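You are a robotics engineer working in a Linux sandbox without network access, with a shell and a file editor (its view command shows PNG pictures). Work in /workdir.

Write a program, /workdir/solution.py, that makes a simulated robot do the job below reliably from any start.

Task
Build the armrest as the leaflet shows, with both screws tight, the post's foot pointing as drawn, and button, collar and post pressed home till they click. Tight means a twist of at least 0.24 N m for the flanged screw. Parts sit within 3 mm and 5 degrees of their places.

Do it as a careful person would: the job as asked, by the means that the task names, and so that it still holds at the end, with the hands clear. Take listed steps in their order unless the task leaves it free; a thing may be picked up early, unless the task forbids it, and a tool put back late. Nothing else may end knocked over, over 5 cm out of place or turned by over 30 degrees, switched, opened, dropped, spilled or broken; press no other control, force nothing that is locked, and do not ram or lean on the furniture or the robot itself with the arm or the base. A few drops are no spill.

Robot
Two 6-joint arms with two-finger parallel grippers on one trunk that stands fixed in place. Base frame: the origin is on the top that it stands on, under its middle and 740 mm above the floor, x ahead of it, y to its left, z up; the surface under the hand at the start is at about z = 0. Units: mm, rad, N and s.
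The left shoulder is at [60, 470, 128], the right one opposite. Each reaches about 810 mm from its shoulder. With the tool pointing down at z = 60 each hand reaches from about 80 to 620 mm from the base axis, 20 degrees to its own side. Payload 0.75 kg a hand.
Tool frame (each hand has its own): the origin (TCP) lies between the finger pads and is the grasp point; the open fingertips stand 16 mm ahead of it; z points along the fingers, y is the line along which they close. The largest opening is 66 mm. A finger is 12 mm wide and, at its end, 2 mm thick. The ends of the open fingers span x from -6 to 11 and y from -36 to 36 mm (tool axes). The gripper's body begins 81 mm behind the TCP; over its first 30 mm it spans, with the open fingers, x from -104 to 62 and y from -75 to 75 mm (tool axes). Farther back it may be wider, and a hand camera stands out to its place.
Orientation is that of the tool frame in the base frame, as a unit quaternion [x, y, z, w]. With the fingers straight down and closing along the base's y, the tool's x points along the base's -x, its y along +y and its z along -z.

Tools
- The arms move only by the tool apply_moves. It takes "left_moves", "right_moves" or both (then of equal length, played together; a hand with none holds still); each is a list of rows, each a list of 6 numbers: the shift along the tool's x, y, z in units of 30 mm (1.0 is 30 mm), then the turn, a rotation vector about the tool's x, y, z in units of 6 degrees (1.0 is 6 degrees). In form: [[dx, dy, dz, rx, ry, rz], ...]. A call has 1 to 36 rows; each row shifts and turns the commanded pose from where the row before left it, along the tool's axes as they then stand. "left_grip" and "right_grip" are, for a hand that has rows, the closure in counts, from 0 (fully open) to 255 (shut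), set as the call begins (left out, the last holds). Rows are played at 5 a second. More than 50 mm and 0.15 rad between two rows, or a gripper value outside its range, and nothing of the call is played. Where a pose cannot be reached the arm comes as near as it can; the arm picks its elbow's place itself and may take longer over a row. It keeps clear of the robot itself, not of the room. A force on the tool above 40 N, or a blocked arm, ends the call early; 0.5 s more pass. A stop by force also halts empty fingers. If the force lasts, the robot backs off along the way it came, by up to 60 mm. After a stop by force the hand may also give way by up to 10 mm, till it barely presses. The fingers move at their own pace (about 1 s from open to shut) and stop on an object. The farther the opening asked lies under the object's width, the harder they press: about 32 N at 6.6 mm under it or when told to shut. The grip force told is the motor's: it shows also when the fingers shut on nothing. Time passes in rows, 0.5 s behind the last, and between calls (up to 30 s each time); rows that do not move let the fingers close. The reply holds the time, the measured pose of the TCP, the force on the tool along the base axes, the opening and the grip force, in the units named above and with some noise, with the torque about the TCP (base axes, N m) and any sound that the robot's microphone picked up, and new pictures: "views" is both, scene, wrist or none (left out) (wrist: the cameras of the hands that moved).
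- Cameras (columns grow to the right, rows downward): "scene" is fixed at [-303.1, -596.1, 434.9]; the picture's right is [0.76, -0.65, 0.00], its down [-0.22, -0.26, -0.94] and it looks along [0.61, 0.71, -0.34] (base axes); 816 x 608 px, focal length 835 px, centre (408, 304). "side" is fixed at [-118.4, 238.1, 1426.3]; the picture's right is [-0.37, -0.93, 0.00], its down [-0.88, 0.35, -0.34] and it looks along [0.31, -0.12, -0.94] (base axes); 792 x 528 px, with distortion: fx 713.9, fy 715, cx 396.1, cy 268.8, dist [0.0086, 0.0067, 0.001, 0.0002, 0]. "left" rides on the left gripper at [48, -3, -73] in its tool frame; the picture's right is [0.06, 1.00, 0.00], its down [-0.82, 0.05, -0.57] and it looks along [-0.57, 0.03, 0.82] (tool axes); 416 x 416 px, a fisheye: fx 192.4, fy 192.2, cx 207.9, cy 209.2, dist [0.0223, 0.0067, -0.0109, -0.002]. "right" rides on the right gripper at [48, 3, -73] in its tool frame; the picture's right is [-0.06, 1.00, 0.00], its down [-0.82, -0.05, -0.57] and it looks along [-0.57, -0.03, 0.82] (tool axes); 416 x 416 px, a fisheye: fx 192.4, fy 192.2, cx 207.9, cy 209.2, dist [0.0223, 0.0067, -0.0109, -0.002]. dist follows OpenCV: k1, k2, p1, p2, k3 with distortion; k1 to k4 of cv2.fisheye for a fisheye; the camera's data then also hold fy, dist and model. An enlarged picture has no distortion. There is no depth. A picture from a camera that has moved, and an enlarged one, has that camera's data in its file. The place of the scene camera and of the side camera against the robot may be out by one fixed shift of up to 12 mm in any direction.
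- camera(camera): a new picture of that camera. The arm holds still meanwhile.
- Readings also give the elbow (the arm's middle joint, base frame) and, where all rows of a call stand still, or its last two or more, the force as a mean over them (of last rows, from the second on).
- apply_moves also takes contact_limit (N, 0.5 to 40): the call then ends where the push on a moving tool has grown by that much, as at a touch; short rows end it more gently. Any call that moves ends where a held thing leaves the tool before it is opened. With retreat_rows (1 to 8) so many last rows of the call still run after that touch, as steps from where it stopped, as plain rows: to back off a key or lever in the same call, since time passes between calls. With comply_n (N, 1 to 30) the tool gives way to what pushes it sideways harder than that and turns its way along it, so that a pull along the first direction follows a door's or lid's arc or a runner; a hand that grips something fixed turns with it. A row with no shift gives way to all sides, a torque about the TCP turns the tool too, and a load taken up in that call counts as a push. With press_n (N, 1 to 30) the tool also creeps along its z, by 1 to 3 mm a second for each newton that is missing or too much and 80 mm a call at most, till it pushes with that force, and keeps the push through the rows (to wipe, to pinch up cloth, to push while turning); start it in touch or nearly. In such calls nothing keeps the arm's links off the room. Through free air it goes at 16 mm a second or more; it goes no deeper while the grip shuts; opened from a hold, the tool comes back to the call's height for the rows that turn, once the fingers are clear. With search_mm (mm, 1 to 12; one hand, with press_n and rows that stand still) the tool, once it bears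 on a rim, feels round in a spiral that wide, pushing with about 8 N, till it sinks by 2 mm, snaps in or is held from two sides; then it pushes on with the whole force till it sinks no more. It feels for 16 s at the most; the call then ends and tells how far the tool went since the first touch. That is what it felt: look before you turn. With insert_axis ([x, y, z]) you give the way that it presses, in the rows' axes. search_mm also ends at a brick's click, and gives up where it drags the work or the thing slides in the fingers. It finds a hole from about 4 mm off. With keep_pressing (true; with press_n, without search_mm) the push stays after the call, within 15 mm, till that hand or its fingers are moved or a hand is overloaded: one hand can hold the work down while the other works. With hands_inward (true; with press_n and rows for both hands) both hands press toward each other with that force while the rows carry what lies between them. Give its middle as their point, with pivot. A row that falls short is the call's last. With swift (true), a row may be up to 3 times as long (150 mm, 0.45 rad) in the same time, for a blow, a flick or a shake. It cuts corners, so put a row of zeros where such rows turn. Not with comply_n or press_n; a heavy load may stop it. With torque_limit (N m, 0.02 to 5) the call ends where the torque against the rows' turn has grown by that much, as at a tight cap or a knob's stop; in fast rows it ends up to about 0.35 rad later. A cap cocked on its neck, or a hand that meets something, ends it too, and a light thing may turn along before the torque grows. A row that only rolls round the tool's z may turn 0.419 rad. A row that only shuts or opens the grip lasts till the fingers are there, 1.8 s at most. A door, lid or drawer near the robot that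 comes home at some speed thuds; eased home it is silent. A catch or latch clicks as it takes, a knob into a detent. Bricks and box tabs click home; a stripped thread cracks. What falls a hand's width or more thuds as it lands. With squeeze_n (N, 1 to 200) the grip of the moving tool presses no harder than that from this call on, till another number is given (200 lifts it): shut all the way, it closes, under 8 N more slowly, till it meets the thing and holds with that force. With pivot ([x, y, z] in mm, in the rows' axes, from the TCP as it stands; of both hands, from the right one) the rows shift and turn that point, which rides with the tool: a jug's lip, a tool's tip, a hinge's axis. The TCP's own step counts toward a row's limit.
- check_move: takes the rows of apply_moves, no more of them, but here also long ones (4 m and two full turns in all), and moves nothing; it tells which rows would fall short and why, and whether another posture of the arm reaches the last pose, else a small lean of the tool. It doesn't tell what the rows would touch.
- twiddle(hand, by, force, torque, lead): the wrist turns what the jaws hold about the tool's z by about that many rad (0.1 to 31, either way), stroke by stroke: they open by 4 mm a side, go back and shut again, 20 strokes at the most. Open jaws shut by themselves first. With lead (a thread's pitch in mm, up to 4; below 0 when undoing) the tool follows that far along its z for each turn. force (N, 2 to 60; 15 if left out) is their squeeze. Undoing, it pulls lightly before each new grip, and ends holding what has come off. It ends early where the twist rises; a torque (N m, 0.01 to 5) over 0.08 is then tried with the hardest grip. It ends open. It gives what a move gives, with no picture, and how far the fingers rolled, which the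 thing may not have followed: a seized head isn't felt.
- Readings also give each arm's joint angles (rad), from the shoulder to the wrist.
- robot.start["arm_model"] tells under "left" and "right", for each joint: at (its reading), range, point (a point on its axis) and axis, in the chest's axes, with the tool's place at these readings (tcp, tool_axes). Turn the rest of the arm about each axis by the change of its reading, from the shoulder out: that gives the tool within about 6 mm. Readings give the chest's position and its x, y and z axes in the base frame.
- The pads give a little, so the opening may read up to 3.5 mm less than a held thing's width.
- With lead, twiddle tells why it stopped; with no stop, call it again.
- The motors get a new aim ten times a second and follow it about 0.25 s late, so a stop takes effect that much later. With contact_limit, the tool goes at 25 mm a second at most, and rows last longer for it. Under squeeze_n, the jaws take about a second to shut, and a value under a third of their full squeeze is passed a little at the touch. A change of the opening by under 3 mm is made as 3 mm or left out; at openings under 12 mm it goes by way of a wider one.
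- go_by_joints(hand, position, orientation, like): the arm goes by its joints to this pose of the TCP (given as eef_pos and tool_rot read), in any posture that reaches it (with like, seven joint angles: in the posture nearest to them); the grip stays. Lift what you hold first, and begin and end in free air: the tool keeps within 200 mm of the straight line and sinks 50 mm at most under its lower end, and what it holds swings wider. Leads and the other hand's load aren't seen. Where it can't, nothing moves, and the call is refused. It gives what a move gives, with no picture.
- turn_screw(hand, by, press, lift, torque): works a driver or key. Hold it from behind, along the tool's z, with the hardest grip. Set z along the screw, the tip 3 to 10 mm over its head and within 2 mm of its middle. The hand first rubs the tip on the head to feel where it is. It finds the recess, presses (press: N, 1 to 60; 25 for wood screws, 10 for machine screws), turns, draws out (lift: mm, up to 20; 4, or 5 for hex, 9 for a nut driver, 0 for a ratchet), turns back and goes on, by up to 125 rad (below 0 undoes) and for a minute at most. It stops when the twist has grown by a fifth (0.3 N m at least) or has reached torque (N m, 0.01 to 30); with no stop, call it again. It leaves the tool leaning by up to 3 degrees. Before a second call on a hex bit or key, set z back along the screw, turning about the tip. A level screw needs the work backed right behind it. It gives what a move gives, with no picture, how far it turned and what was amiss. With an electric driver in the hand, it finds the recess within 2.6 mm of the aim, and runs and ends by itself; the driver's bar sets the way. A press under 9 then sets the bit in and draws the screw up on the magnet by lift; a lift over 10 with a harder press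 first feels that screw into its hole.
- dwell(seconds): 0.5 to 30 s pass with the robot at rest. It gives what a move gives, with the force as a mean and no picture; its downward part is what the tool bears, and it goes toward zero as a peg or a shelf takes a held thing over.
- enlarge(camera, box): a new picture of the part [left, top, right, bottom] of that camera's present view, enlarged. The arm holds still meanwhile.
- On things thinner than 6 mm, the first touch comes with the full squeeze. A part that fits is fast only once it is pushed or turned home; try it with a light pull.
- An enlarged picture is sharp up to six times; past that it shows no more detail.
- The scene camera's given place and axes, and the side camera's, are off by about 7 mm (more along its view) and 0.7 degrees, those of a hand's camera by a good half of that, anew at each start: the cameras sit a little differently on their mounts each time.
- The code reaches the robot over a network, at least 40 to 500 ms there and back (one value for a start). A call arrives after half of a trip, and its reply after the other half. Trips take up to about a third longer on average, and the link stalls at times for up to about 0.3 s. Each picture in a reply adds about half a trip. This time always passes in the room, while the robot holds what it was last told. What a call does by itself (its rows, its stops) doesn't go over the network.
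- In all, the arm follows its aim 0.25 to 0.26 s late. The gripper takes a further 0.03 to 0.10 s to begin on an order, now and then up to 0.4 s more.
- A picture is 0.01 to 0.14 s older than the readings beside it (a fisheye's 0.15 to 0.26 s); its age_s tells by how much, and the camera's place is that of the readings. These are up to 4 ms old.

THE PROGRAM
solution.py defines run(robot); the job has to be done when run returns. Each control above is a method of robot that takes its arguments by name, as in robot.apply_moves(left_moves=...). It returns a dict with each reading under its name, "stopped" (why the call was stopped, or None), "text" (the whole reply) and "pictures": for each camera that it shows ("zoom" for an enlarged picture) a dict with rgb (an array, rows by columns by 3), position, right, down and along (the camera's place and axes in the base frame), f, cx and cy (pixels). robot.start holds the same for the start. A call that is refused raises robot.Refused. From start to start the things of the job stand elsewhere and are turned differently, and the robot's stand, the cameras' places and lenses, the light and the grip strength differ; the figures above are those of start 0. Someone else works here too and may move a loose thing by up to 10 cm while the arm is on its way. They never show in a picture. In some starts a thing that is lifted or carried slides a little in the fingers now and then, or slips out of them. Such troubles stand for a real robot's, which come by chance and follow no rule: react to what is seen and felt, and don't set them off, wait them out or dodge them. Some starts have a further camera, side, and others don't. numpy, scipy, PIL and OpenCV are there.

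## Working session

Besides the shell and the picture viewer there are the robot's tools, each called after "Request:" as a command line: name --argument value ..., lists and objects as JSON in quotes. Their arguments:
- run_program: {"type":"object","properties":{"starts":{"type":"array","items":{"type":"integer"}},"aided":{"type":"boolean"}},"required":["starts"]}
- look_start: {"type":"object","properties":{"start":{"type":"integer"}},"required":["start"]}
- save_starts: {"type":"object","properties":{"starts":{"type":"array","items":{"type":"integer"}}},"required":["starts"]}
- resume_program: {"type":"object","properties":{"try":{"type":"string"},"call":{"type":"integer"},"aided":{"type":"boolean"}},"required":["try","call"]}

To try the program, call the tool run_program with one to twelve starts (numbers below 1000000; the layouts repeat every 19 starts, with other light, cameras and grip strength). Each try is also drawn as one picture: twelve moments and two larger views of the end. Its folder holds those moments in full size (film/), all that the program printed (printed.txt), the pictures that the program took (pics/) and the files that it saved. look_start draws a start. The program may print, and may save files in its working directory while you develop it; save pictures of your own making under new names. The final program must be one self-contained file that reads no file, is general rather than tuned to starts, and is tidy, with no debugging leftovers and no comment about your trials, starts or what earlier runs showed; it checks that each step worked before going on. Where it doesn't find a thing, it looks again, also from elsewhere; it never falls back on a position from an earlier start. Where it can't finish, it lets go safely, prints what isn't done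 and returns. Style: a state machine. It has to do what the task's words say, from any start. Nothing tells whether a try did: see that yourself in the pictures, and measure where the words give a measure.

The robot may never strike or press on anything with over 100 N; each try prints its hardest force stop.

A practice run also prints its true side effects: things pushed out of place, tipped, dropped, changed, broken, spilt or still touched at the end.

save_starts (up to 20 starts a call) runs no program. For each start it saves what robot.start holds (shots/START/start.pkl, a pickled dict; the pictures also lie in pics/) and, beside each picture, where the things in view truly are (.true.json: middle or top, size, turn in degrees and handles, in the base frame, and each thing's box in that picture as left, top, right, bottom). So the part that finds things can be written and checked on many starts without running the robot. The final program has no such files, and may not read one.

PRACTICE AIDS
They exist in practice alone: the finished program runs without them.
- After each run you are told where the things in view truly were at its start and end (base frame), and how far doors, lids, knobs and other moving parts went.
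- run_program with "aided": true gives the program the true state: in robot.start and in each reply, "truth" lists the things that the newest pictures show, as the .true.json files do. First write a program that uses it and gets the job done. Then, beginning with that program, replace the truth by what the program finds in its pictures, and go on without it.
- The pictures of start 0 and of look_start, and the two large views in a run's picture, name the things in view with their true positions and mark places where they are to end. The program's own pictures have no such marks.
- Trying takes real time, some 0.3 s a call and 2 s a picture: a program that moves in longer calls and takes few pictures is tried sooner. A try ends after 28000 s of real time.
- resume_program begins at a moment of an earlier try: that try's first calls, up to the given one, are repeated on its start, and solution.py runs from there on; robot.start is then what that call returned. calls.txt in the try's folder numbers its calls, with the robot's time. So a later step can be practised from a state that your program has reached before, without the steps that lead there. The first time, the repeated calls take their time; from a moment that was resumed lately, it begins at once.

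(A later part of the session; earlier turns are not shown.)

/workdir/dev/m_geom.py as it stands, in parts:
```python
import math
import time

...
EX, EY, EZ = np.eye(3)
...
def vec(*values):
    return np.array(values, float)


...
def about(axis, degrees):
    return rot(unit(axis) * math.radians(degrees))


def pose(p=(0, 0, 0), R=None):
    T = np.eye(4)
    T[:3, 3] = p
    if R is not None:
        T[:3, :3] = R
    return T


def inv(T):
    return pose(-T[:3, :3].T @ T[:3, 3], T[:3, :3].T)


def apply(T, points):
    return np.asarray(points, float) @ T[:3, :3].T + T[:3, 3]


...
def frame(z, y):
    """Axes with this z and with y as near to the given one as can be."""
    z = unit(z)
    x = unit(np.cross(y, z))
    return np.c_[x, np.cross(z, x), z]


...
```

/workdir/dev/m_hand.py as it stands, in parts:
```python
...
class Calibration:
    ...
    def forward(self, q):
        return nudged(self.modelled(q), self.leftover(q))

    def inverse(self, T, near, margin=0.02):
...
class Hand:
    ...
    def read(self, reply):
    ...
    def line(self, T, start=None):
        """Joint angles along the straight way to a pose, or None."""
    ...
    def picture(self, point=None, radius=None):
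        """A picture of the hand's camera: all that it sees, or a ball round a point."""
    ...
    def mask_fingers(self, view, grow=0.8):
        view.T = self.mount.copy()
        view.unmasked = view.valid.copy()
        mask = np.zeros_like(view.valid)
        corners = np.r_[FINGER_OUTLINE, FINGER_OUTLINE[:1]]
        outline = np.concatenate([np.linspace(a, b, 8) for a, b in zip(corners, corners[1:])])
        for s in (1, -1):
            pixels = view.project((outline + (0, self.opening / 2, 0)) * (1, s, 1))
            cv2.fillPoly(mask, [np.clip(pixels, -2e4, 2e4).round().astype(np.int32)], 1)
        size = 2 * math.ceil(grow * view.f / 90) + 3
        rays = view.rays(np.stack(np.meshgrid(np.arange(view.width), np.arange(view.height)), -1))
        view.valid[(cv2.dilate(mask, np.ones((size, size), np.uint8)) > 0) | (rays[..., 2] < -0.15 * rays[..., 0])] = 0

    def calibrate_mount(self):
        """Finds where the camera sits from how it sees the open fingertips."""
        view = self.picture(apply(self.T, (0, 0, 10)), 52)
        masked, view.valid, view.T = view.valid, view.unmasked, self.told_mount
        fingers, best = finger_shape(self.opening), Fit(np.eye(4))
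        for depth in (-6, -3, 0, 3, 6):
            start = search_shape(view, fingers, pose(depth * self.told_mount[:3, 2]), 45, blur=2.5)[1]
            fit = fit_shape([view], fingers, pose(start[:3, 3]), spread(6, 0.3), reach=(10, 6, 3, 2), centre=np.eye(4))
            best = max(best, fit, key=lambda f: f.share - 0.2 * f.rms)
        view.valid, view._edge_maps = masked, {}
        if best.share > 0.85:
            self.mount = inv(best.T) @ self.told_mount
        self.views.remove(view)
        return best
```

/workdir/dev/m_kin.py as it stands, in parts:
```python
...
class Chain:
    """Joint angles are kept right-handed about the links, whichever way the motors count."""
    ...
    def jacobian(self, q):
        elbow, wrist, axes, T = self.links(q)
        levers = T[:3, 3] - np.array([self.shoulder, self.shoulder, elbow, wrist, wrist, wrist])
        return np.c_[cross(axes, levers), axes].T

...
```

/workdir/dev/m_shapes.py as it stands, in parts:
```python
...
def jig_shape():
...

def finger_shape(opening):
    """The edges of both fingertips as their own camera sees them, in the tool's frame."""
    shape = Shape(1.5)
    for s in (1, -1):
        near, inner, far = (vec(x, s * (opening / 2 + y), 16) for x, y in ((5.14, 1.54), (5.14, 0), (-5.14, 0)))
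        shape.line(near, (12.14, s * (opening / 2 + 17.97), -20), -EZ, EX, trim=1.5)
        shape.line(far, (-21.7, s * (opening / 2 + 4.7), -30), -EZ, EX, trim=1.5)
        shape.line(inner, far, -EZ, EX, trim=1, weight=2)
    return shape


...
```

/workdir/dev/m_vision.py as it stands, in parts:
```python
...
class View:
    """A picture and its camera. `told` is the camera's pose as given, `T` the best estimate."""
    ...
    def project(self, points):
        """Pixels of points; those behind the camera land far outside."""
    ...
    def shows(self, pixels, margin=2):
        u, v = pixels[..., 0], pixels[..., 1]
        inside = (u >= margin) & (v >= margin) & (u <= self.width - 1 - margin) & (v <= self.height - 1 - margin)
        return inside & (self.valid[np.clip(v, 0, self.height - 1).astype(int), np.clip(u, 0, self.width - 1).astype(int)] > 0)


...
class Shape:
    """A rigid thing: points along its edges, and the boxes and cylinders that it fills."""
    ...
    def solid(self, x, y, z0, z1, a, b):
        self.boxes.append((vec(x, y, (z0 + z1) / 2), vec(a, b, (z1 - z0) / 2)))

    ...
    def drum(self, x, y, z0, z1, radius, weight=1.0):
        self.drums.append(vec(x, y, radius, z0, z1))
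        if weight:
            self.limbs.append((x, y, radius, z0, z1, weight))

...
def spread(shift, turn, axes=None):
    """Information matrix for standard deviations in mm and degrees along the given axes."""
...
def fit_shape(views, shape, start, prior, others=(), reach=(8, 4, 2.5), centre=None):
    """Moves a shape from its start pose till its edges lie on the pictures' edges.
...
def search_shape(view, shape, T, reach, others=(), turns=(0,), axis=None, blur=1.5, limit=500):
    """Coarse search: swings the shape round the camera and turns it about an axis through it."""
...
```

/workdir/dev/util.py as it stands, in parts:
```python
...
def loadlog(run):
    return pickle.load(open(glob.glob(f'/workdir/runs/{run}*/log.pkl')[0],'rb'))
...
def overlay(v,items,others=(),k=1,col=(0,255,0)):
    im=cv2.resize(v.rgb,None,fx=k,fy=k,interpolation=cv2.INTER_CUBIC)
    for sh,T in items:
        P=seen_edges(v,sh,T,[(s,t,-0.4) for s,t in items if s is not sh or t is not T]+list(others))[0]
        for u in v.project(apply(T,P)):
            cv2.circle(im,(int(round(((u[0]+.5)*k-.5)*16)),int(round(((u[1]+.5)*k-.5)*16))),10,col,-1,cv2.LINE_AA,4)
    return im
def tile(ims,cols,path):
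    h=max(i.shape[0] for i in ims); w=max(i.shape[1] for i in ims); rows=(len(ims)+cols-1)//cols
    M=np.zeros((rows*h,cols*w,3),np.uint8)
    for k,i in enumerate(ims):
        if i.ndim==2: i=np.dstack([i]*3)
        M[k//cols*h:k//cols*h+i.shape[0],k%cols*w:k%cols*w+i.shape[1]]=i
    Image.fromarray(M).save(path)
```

View /workdir/tmp/m1.png

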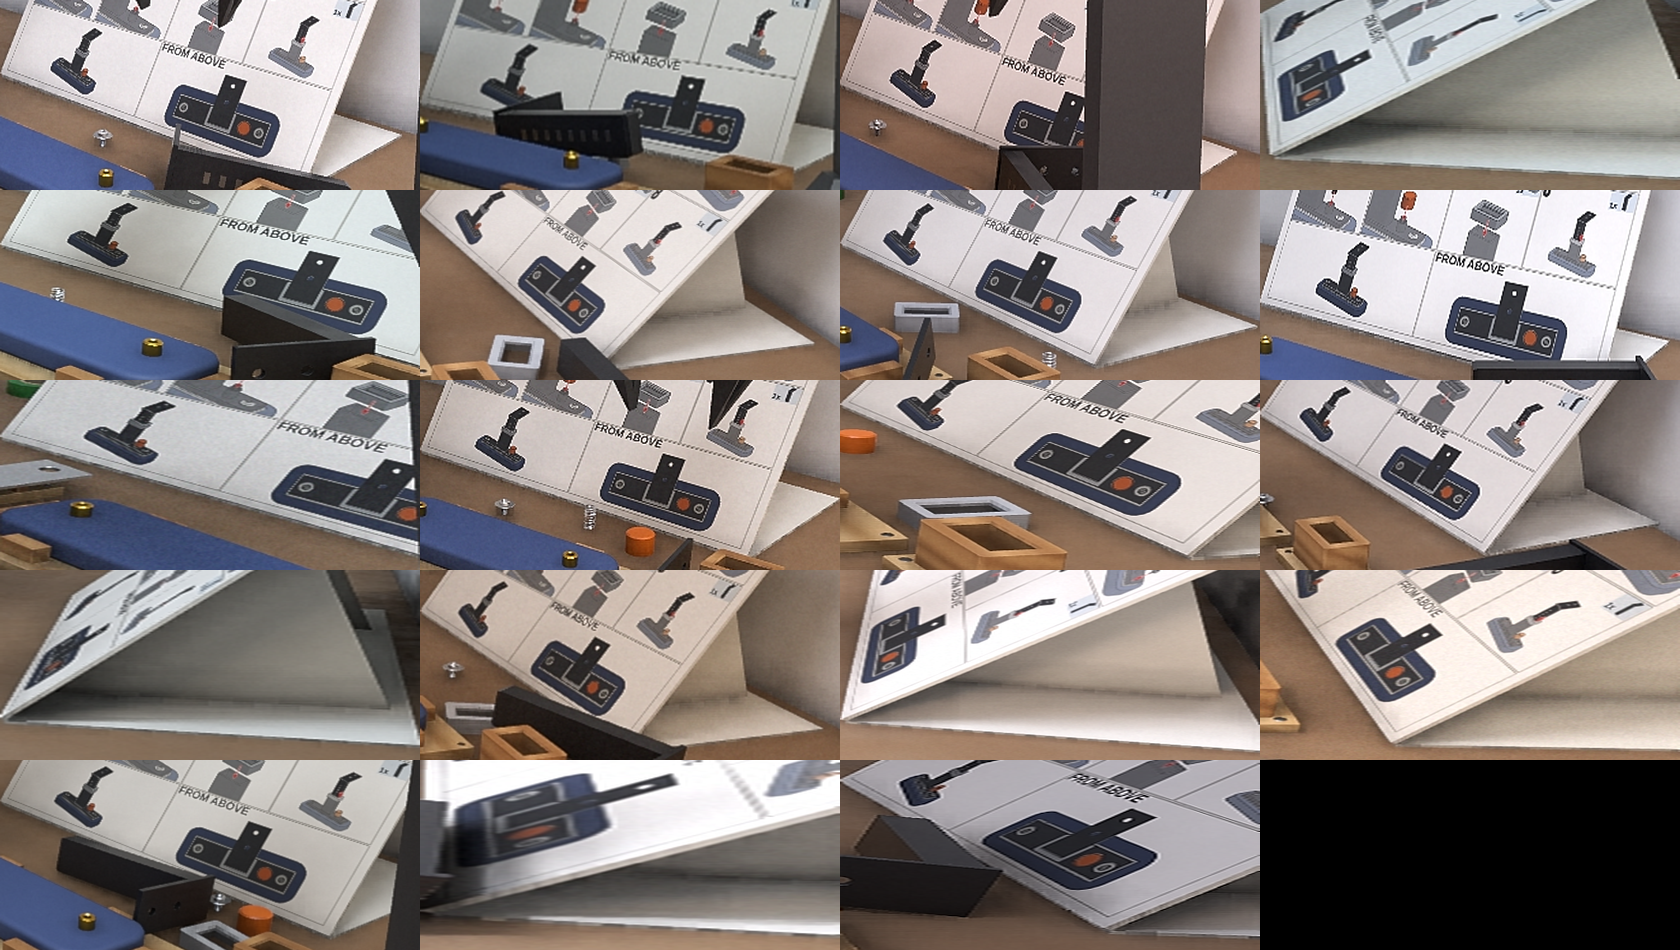

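```bash
cd /workdir; cat > tmp/t8.py <<'E'
import sys; sys.path.insert(0,'/workdir/dev')
from util import *
from m_cell import *
np.set_printoptions(linewidth=200,suppress=True,precision=1)
for run in ('007_start9',):
    L=loadlog(run); st=L[0][2]
    for side in ('right',):
        ch=Chain(st['arm_model'][side],vec(*st['chest position']).round())
        def rd(reply):
            q = np.array(reply[side + "_joint angles"])[Chain.JOINTS] * ch.signs
            told = pose(reply[side + "_eef_pos"], Rotation.from_quat(reply[side + "_tool_rot"]).as_matrix())
            J, weights = ch.jacobian(q), vec(0.15, 0.15, 0.15, 1e-3, 1e-3, 1e-3) ** -2
            H = (J.T * weights) @ J + np.eye(6) / 6e-4 ** 2
            return q + np.linalg.solve(H, (J.T * weights) @ gap(told, ch.forward(q)))
        q=rd(st); aim=q.copy()
        for n,k,r in L[1:]:
            if n=='apply_moves' and side+'_moves' in k:
                T=ch.forward(aim)
                for row in k[side+'_moves']:
                    T=T@pose(np.array(row[:3])*30,rot(np.radians(np.array(row[3:])*6)))
                a2=ch.inverse(T,aim); q2=rd(r)
                print(len(k[side+'_moves']),'dA',(a2-aim)*1e3 if len(k[side+'_moves'])<3 else '', 'dq',(q2-q)*1e3 if len(k[side+'_moves'])<3 else '','a-q',(a2-q2)*1e3)
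                aim,q=a2,q2
E
python3 tmp/t8.py | tail -52
```

```text
5 dA  dq  a-q [  3.9   9.6 -10.7   3.    4.9  -5.8]
1 dA [ 0. -0.  0.  0.  0.  0.] dq [ 0.6  0.7 -1.   0.9 -1.1 -2.3] a-q [ 3.4  8.9 -9.7  2.2  6.  -3.4]
9 dA  dq  a-q [  0.2 -19.9   9.    7.7  -5.1   0.5]
1 dA [ 0. -0.  0. -0.  0.  0.] dq [ 0.9 -0.5  1.8 -0.7 -2.3  0.4] a-q [ -0.8 -19.4   7.2   8.4  -2.9   0.1]
15 dA  dq  a-q [-2.3 14.5 -4.6 -1.5 -8.1 -1. ]
1 dA [ 0.  0.  0. -0.  0.  0.] dq [-0.4  0.6 -0.9 -0.   0.  -2. ] a-q [-2.  13.9 -3.7 -1.4 -8.2  1. ]
11 dA  dq  a-q [ 4.7  9.3 -5.3  4.1 -0.8  4.3]
1 dA [ 0.  0.  0. -0. -0.  0.] dq [-0.4  0.6 -1.3  1.6  0.1 -0.2] a-q [ 5.   8.7 -4.   2.5 -0.9  4.5]
1 dA [ 0.   4.4 -0.  -6.6  4.3  1.4] dq [ 0.7  3.3 -0.2 -2.4  5.2 -0.2] a-q [ 4.4  9.8 -3.8 -1.7 -1.7  6.2]
1 dA [-0.   0.   0.  -6.1  0.   2.6] dq [ 0.6  0.5  0.  -4.6 -0.2  0.3] a-q [ 3.8  9.3 -3.9 -3.2 -1.5  8.4]
1 dA [ 0.   0.   0.  -3.   0.   3.1] dq [ 1.5 -0.2 -0.  -9.   0.2  8.8] a-q [ 2.3  9.5 -3.8  2.8 -1.7  2.8]
1 dA [  0.    0.    0.   -0.   -0.  -10.4] dq [-0.1  0.6 -1.   0.6 -1.3 -5.3] a-q [ 2.4  8.9 -2.8  2.2 -0.4 -2.4]
1 dA [ 0.   0.   0.   0.   1.8 10.3] dq [ 0.   0.2 -0.1 -0.5 -0.3  5.3] a-q [ 2.4  8.7 -2.7  2.6  1.7  2.7]
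1 dA [ -0.    0.    0.    0.    2.3 -10.5] dq [ 0.1  2.4 -5.7 -0.4 11.7 -3.3] a-q [ 2.2  6.4  3.   3.  -7.6 -4.5]
1 dA [  0.   -0.    0.    0.  -14.4   0. ] dq [ 0.2 -0.  -0.1 -1.2 -7.  -3.9] a-q [  2.    6.4   3.1   4.2 -15.   -0.7]
1 dA [ 0.   0.   0.   7.3 15.1 12.2] dq [ 0.9  0.2  0.2  0.  -2.8  9. ] a-q [ 1.1  6.2  3.  11.5  2.9  2.6]
12 dA  dq  a-q [ -2.9 -32.9  12.6   5.9  -7.2  -6.8]
1 dA [ 0. -0.  0. -0.  0.  0.] dq [-0.1 -0.9  0.7 -0.1  0.1 -0. ] a-q [ -2.7 -32.   11.9   5.9  -7.3  -6.8]
2 dA [-0.  -4.4  0.  17.6  0.  -5. ] dq [-0.  -9.2  5.6 16.2 -1.4 -9.8] a-q [ -2.7 -27.2   6.3   7.4  -5.9  -1.9]
1 dA [ 0.   0.   0.   1.7 -5.9 12.2] dq [-0.6 -0.2  0.2  4.8 -1.9  1.7] a-q [ -2.1 -27.    6.1   4.2 -10.    8.5]
1 dA [ 0.   0.   0.   0.  -3.3  0. ] dq [-0.2 -0.2 -0.5  0.4 -9.2  0.8] a-q [ -1.9 -26.8   6.5   3.9  -4.1   7.8]
1 dA [ 0.   0.   5.1 -0.  -0.   0. ] dq [-0.9 -1.2  1.8  0.1  1.8  0.8] a-q [ -1.  -25.6   9.8   3.7  -5.9   7. ]
2 dA [ 10.5   0.    0.  -26.7   2.3  13.2] dq [  7.2  -0.2   1.2 -22.5   1.5  18.5] a-q [  2.2 -25.4   8.6  -0.5  -5.1   1.7]
1 dA [  0.    0.    0.    9.9  -0.  -14.9] dq [ 1.9 -0.4  0.  -1.7  0.4  0.2] a-q [  0.3 -25.    8.6  11.1  -5.5 -13.4]
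17 dA  dq  a-q [  2.5 -16.5   4.4   5.9  -5.4   4.1]
1 dA [ 0. -0.  0. -0.  0.  0.] dq [ 0.1 -0.4  1.7  0.8 -1.9 -0.1] a-q [  2.4 -16.1   2.7   5.1  -3.5   4.3]
1 dA [ 0.  -0.   0.   0.  -7.8  0. ] dq [ 0.3 -0.7  0.8  0.1 -1.6  0. ] a-q [  2.1 -15.4   1.9   5.   -9.7   4.2]
1 dA [ 0.   0.  -0.  -0.  -7.4  0. ] dq [-0.2 -0.  -0.4  1.6 -5.3 -0.1] a-q [  2.4 -15.4   2.2   3.4 -11.7   4.4]
23 dA  dq  a-q [ -0.1  11.4  -4.1   5.3  -3.9 -12.2]
1 dA [ 0.  0.  0. -0.  0.  0.] dq [ 0.  -0.1 -0.1 -0.   0.  -4.1] a-q [-0.1 11.5 -4.1  5.3 -4.  -8.1]
2 dA [  0.   12.7 -11.   -8.8  -0.    0. ] dq [ 0.2 11.6 -7.1 -6.9 -0.4 -2.7] a-q [-0.3 12.6 -8.   3.4 -3.6 -5.3]
1 dA [ 0.   0.  -3.5 -2.4 -0.  11.5] dq [ -0.2   5.1 -10.9  -0.   -0.1   4.8] a-q [-0.1  7.5 -0.7  1.  -3.5  1.4]
1 dA [ 0.   0.   0.  -1.9  8.2  0. ] dq [ 0.3 -0.  -0.1 -2.7  6.1  0.1] a-q [-0.4  7.6 -0.6  1.8 -1.4  1.3]
1 dA [0.  0.  0.  0.  2.1 0. ] dq [-0.   0.8 -0.9 -0.   1.4 -0. ] a-q [-0.4  6.8  0.3  1.8 -0.7  1.3]
12 dA  dq  a-q [ -3.   16.3 -15.5   3.4   2.5  -1.1]
1 dA [ 0.  0.  0.  0. -0.  0.] dq [ 0.1  0.7 -0.7 -0.   0.1  0.8] a-q [ -3.1  15.7 -14.8   3.4   2.4  -1.9]
1 dA [ -6.2   0.    0.    0.    5.9 -13.8] dq [ -7.4   6.6 -16.3   1.2  15.  -14.6] a-q [-1.9  9.1  1.5  2.2 -6.7 -1.1]
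1 dA [ 0.  -0.   0.   3.   7.2 14.8] dq [-1.1  3.1 -4.   4.   6.4  9.4] a-q [-0.8  6.   5.5  1.2 -5.8  4.3]
1 dA [ -0.    0.    0.    0.    4.6 -11.2] dq [-2.   0.2  0.1  2.7  0.3 -1.5] a-q [ 1.2  5.8  5.3 -1.5 -1.6 -5.4]
1 dA [ 0.  -0.   0.   3.4  4.1 -3.8] dq [-0.3 -0.1  0.1  0.1  5.  -2.9] a-q [ 1.5  5.8  5.2  1.8 -2.5 -6.2]
1 dA [-0.  0.  0.  4.  0. -0.] dq [ 0.1  0.2  0.7  2.4  0.6 -5.3] a-q [ 1.4  5.6  4.5  3.3 -3.1 -0.9]
1 dA [ 0.   0.  -2.4  0.  -0.  11.9] dq [-0.1 -0.   4.4  0.4 -3.5  5.3] a-q [ 1.4  5.6 -2.4  2.9  0.4  5.7]
1 dA [-0.   0.  -0.  -0.  -3.8 -0. ] dq [ 0.2  0.4 -0.6  0.1  0.7  2. ] a-q [ 1.2  5.2 -1.8  2.8 -4.1  3.7]
1 dA [  0.    0.   -0.   -0.   -3.9 -11. ] dq [ 0.1  0.3 -3.5 -0.2  0.1 -3.9] a-q [ 1.2  4.9  1.7  3.  -8.  -3.4]
13 dA  dq  a-q [  8.3  -4.9  -0.6 -14.1   1.4   3. ]
```

```bash
cd /workdir; cat > tmp/t9.py <<'E'
import sys; sys.path.insert(0,'/workdir/dev')
from util import *
ims=[]
for run in ('004_start0','004_start14','005_start9','005_start14'):
    L=loadlog(run); t=[x for x in L[0][2]['truth'] if x['name']=='arm post'][0]; print(run,t)
    for i,(n,k,r) in enumerate(L):
        for cam,p in r.get('pictures',{}).items():
            v=View(p); u=v.project(np.array(t['centre'])); d=np.linalg.norm(v.T[:3,3]-t['centre'])
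            if v.shows(u,60) and v.f/d>1.5:
                print(len(ims),run,i,cam,k.get('camera'),round(v.f/d,1)); im=cv2.resize(v.rgb,(560,int(560*v.height/v.width)))
                ims.append((255*(im/255.)**0.6).astype(np.uint8))
tile(ims[:12],3,'tmp/m1.png')
E
python3 tmp/t9.py
```

```text
004_start0 {'name': 'arm post', 'centre': [483.0, -111.0, 24.0], 'size': [48.0, 97.0, 155.0], 'yaw': 1.0, 'tilt': 83, 'foot_top_z': [-19.0, 66.0]}
0 004_start0 7 zoom scene 5.0
1 004_start0 15 zoom scene 5.0
2 004_start0 21 zoom side 2.7
3 004_start0 29 zoom side 2.7
004_start14 {'name': 'arm post', 'centre': [345.0, -182.0, 22.0], 'size': [48.0, 97.0, 155.0], 'yaw': -10.0, 'tilt': 88, 'foot_top_z': [-4.0, 48.0]}
4 004_start14 15 zoom scene 7.2
5 004_start14 18 zoom side 2.0
6 004_start14 21 zoom side 2.0
7 004_start14 26 zoom side 2.0
8 004_start14 29 zoom side 2.0
9 004_start14 30 zoom side 2.0
005_start9 {'name': 'arm post', 'centre': [403.0, -144.0, 22.0], 'size': [48.0, 97.0, 155.0], 'yaw': -82.0, 'tilt': 88, 'foot_top_z': [-4.0, 48.0]}
005_start14 {'name': 'arm post', 'centre': [345.0, -182.0, 22.0], 'size': [48.0, 97.0, 155.0], 'yaw': -10.0, 'tilt': 88, 'foot_top_z': [-4.0, 48.0]}
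```

View /workdir/tmp/m1.png

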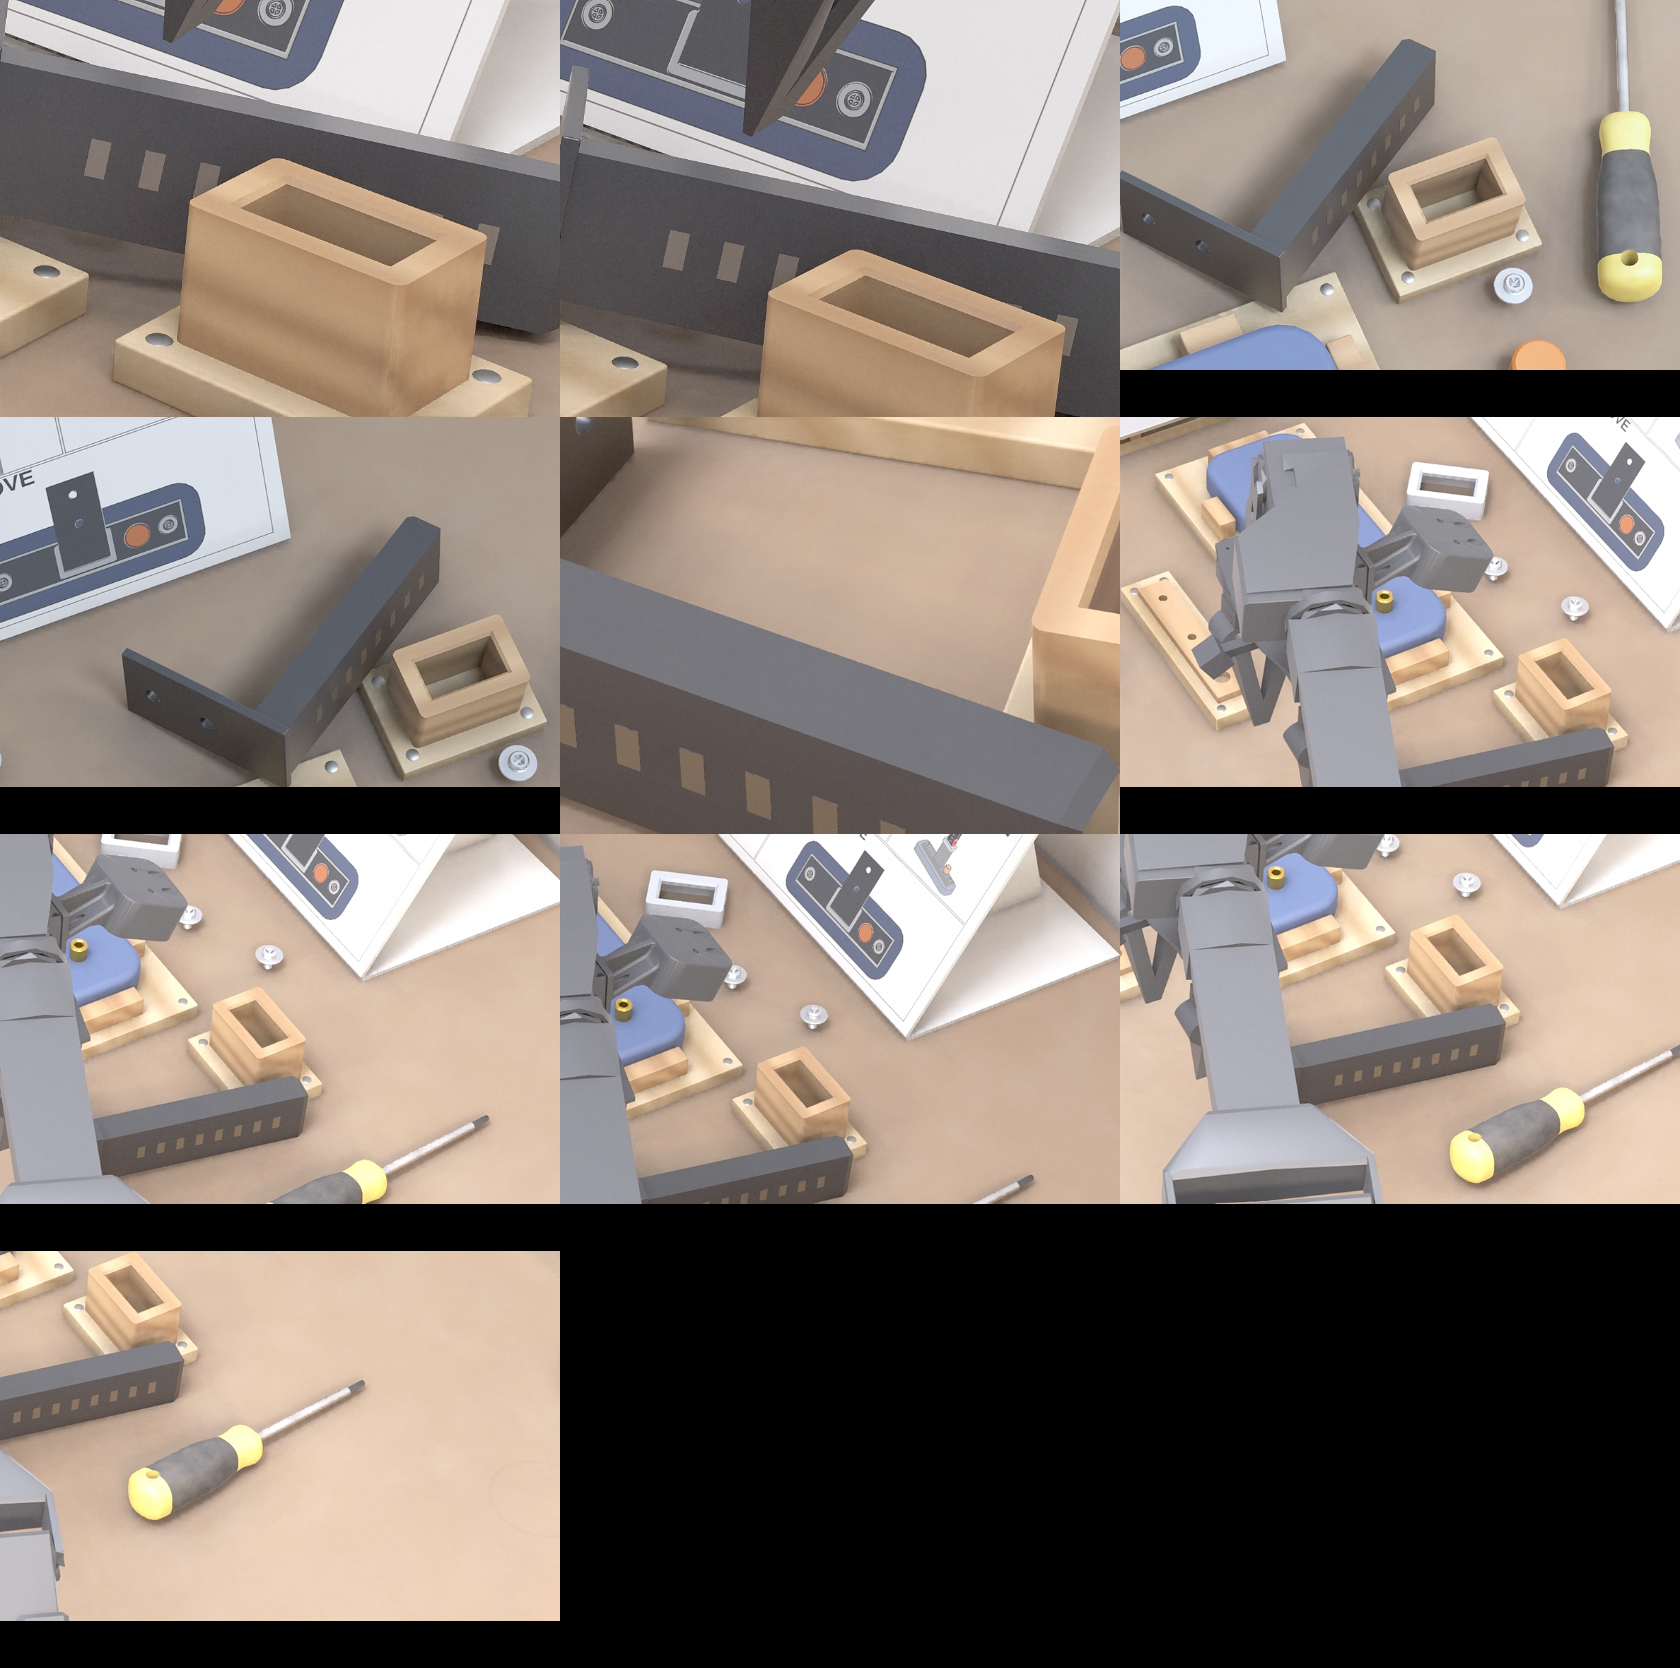

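```bash
cd /workdir; cat > tmp/t10.py <<'E'
import pickle,json,glob
ab={'backing plate':'pl','arm sleeve':'sl','button spring':'sp','flanged screw':'sc','height button':'bu','guide collar':'co','arm post':'po','cross screwdriver':'dr','leaflet':'lf'}
import collections
for s in range(19):
    seen={}
    for f in glob.glob(f'shots/{s}/pics/*.true.json'):
        for t in json.load(open(f))['things']: seen[(t['name'],tuple(t['centre']))]=t
    T=sorted(seen.values(),key=lambda t:t['name']); pad=[t for t in T if t['name']=='arm pad'][0]['centre']
    out=f'{s} pad{int(pad[0])},{int(pad[1])} |'
    for t in T:
        if t['name'] in('arm pad','backing plate'): continue
        c=t['centre']; n=ab.get(t['name'],t['name'])
        if n=='lf': out+=f" lf+{c[0]-pad[0]:.0f},{c[1]-pad[1]:.0f}y{t['yaw']:.0f}"; continue
        out+=f" {n}{c[0]:.0f},{c[1]:.0f}"+(f"y{t['yaw']:.0f}" if n in('po','sl','co','dr') else '')+(f"t{t['tilt']}" if t['tilt'] else '')
    print(out)
E
python3 tmp/t10.py
```

```text
0 pad345,35 | po483,-111y1t83 sl313,434y164 sp269,114 dr435,-284y-24 sc470,62 sc369,-191 co120,-142y159 bu323,-183 lf+284,40y-90
1 pad395,35 | po519,18y96t100 sl324,425y60 sp245,-217 dr447,-292y-13 sc234,2t180 sc237,-148 co487,-4y98t10 bu298,108 lf+281,43y-88
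2 pad395,-15 | po496,-161y0t92 sl447,333y39 sp217,-179 dr360,-314y15 sc517,106 sc246,-75 co174,-11y-44 bu283,-167 lf+284,40y-90
3 pad395,35 | po235,43y-180t82 sl417,375y-14 sp283,-184 dr293,-279y-8 sc366,-143 sc238,-49 co618,-181y-34 bu161,-61 lf+254,114y-87
4 pad295,-15 | po383,-106y65t84 sl308,362y-91 sp378,61 dr229,-346y-38 sc186,-55 sc182,285 co200,-210y-11 bu127,-68 insulating tape585,465 lf+284,40y-90
5 pad395,-15 | po530,-230y90t88 sl369,276y-173 sp256,92 dr334,-333y-12 sc179,-163 sc274,-255 co530,-139y66 bu286,44 lf+271,65y-86
6 pad395,-15 | po450,-253y-139t91 sl466,344y16 sp536,-183 dr375,-325y-1t1 sc260,-254 sc308,-79t57 co523,-29y-34 bu253,-135 lf+284,40y-90
7 pad395,-15 | po503,-185y125t88 sl459,363y-100 sp265,-142 dr379,-355y17 sc430,-167 sc294,109 co328,-210y-95 bu228,-52 lf+284,40y-90
8 pad395,-15 | po270,-148y93t88 sl450,358y84 sp281,97 dr379,-345y-36 sc315,-45 sc279,260 co143,41y-53 bu316,4 lf+252,141y-86
9 pad345,85 | po403,-144y-82t88 sl336,374y179 sp481,67 dr325,-226y-4 sc454,152 sc192,-148 co141,-27y25 bu466,1 lf+269,30y-93
10 pad395,-15 | po198,-41y-172t96 sl449,352y156 sp274,-137t90 dr443,-296y-9 sc289,65 sc296,-73 co510,-116y0 bu526,70 lf+282,32y-89
11 pad395,-15 | po573,-335y-178t88 sl461,349y-53 sp239,-140 dr416,-344y6 sc269,108 sc466,-77 co194,-204y-27 bu377,-181 lf+289,7y-84
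12 pad395,-15 | po473,-205y105t88 sl278,370y4 sp475,32t90 dr316,-358y4 sc286,275 sc469,-17 co124,-84y155 bu541,-282 lf+282,100y-91
13 pad395,-15 | po501,-211y-62t95 sl280,327y-25 sp196,-232 dr284,-300y7 sc198,-82 sc526,23 co494,-100y158 bu376,-209 lf+284,40y-90
14 pad345,35 | po345,-182y-10t88 sl260,414y-91 sp180,134 dr430,-302y7 sc453,-28 sc482,-91 co469,63y142 bu144,20 lf+284,40y-90
15 pad395,35 | po185,-189y99t88 sl335,400y-145 sp316,97t90 dr379,-281y11 sc171,-90 sc412,-201 co153,61y-69 bu352,-135 lf+244,-65y-93
16 pad345,35 | po433,23y15t88 sl345,418y-88 sp277,-190 dr448,-235y27 sc159,-22 sc506,-44 co443,-101y82 bu498,-88 lf+284,40y-90
17 pad345,35 | po480,-63y12t88 sl360,360y161 sp226,-84 dr456,-301y12 sc268,136 sc152,136 co153,-214y99 bu513,-217 lf+274,66y-87
18 pad395,-15 | po510,-82y6t88 sl267,312y139 sp426,-206 dr445,-321y23 sc316,-246 sc484,107 co121,-143y-117 bu248,-135 lf+284,40y-90
```

```bash
cd /workdir
cd dev; python3 - <<'E'
import re
s=open('m_shapes.py').read()
a=s.index('def finger_shape')
s=s[:a]+'''def leaflet_shape():
    """The stand's sheet leans back toward +x from its front edge, which runs along y."""
    shape = Shape(6.0)
    shape.line((0, -210, 0.5), (0, 210, 0.5), -EX, EZ, weight=2)
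    for s in (1, -1):
        shape.line((0, s * 210, 1), (140, s * 210, 265), -EX, s * EY)
    for k in range(8):
        shape.solid((17.5 * k + 195) / 2, 0, 0, 33.2 * (k + 1), (195 - 17.5 * k) / 2, 210)
    return shape


def pole_shape():
    shape = Shape()
    shape.drum(0, 0, 0, 130, 60, weight=0)
    shape.drum(-30, 0, 0, 900, 60, weight=0)
    return shape


TIP = vec(3.4, 0, 16)       # the middle of the fingertips' ends in the tool's frame


def finger_shape(opening):
    """The edges of both fingertips as their own camera sees them, in the tool's frame."""
    shape = Shape(1.5)
    for s in (1, -1):
        corners = TIP + (FINGER_OUTLINE + (0, opening / 2, 0)) * (1, s, 1)
        shape.line(corners[1], corners[1] + (7, s * 16.43, -36), -EZ, EX, trim=1.5)
        shape.line(corners[-1], corners[-2], -EZ, EX, trim=1.5)
        shape.line(corners[0], corners[-1], -EZ, EX, trim=1, weight=2)
    return shape


FINGER_OUTLINE = np.array([(5.14, 0, 0), (5.14, 1.54, 0), (16, 26, -55), (22, 26, -57), (25, 30, -64), (24, 31, -72),
                           (16, 34, -78), (16, 34, -92), (-22, 7, -92), (-37, 7, -70), (-21.7, 4.7, -46), (-5.14, 0, 0)])


@functools.cache
def hand_balls(opening):
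    """Balls (x, y, z, radius) that fill the fingers and the gripper, in the tool's frame."""
    balls = []
    for height in (0.5, 4, 8, 13, 19, 26, 35, 46, 58, 72, 86):
        back = min(height, 62)
        inner, outer = 0.1 * back, 1.54 + 0.45 * back
        near, far, radius = 5.14 + 0.2 * back + 8 * (height > 50), -5.14 - 0.4 * back, 0.5 + 0.08 * back
        for x in (near - radius, (near + far) / 2, far + radius):
            for y in (inner + radius, outer - radius):
                balls += [(TIP[0] + x, s * (opening / 2 + y), TIP[2] - height, radius) for s in (1, -1)]
    balls += [(x, y, -96, 17) for x in (-24, 0, 24) for y in (-60, -30, 0, 30, 60)]
    balls += [(53, 0, -80, 15), (-55, 0, -130, 22), (-85, 0, -128, 30), (0, 0, -135, 32), (0, 0, -170, 32), (0, 0, -200, 34)]
    return np.array(balls)
'''
open('m_shapes.py','w').write(s)
s=open('m_geom.py').read().replace('import math\n','import functools\nimport math\n')
open('m_geom.py','w').write(s)
s=open('m_hand.py').read()
s=s.replace("pixels = view.project((outline + (0, self.opening / 2, 0)) * (1, s, 1))","pixels = view.project(TIP + (outline + (0, self.opening / 2, 0)) * (1, s, 1))")
s=s.replace("self.picture(apply(self.T, (0, 0, 10)), 52)","self.picture(apply(self.T, (3, 0, 10)), 52)")
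open('m_hand.py','w').write(s)
E
cd ..; cat > tmp/t11.py <<'E'
import sys; sys.path.insert(0,'/workdir/dev')
from util import *
from m_cell import *
np.set_printoptions(linewidth=200,suppress=True,precision=2)
# leaflet overlay on a few pictures
ims=[]
for s,cam in((0,'scene'),(0,'side'),(14,'side'),(3,'scene')):
    st=pickle.load(open(f'shots/{s}/start.pkl','rb')); T=json.load(open(f'shots/{s}/pics/000_{cam}.true.json'))['things']
    pad=[t for t in T if t['name']=='arm pad'][0]['centre']; lf=[t for t in T if t['name']=='leaflet'][0]
    v=View(st['pictures'][cam]); J=pose((pad[0],pad[1],0)); sh=jig_shape()
    sc,T=search_shape(v,sh,J,30,turns=(-1,0,1)); f=fit_shape([v],sh,T,spread(12,0.7),reach=(4,3,2)); v.T=J@inv(f.T)@v.T
    print(lf,f.share)
    L=pose((lf['centre'][0],lf['centre'][1],0),about(EZ,lf['yaw']+90))@pose((-96.5,0,0))
    ims.append(overlay(v,[(leaflet_shape(),L),(sh,J)]))
tile(ims,2,'tmp/m1.png')
E
python3 tmp/t11.py
```

```text
{'name': 'leaflet', 'centre': [629.0, 75.0, 133.0], 'size': [420.0, 193.0, 265.0], 'yaw': -90.0, 'tilt': 0, 'foot_top_z': [0.0, 265.0], 'box': [439, 122, 788, 392]} 0.9275167785234899
{'name': 'leaflet', 'centre': [629.0, 75.0, 133.0], 'size': [420.0, 193.0, 265.0], 'yaw': -90.0, 'tilt': 0, 'foot_top_z': [0.0, 265.0], 'box': [216, 44, 446, 237]} 0.8206325433882478
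{'name': 'leaflet', 'centre': [629.0, 75.0, 133.0], 'size': [420.0, 193.0, 265.0], 'yaw': -90.0, 'tilt': 0, 'foot_top_z': [0.0, 265.0], 'box': [457, 171, 559, 323]} 0.7343180160466812
{'name': 'leaflet', 'centre': [649.0, 149.0, 133.0], 'size': [420.0, 193.0, 265.0], 'yaw': -87.0, 'tilt': 0, 'foot_top_z': [0.0, 265.0], 'box': [643, 144, 816, 477]} 0.8664318354912415
```

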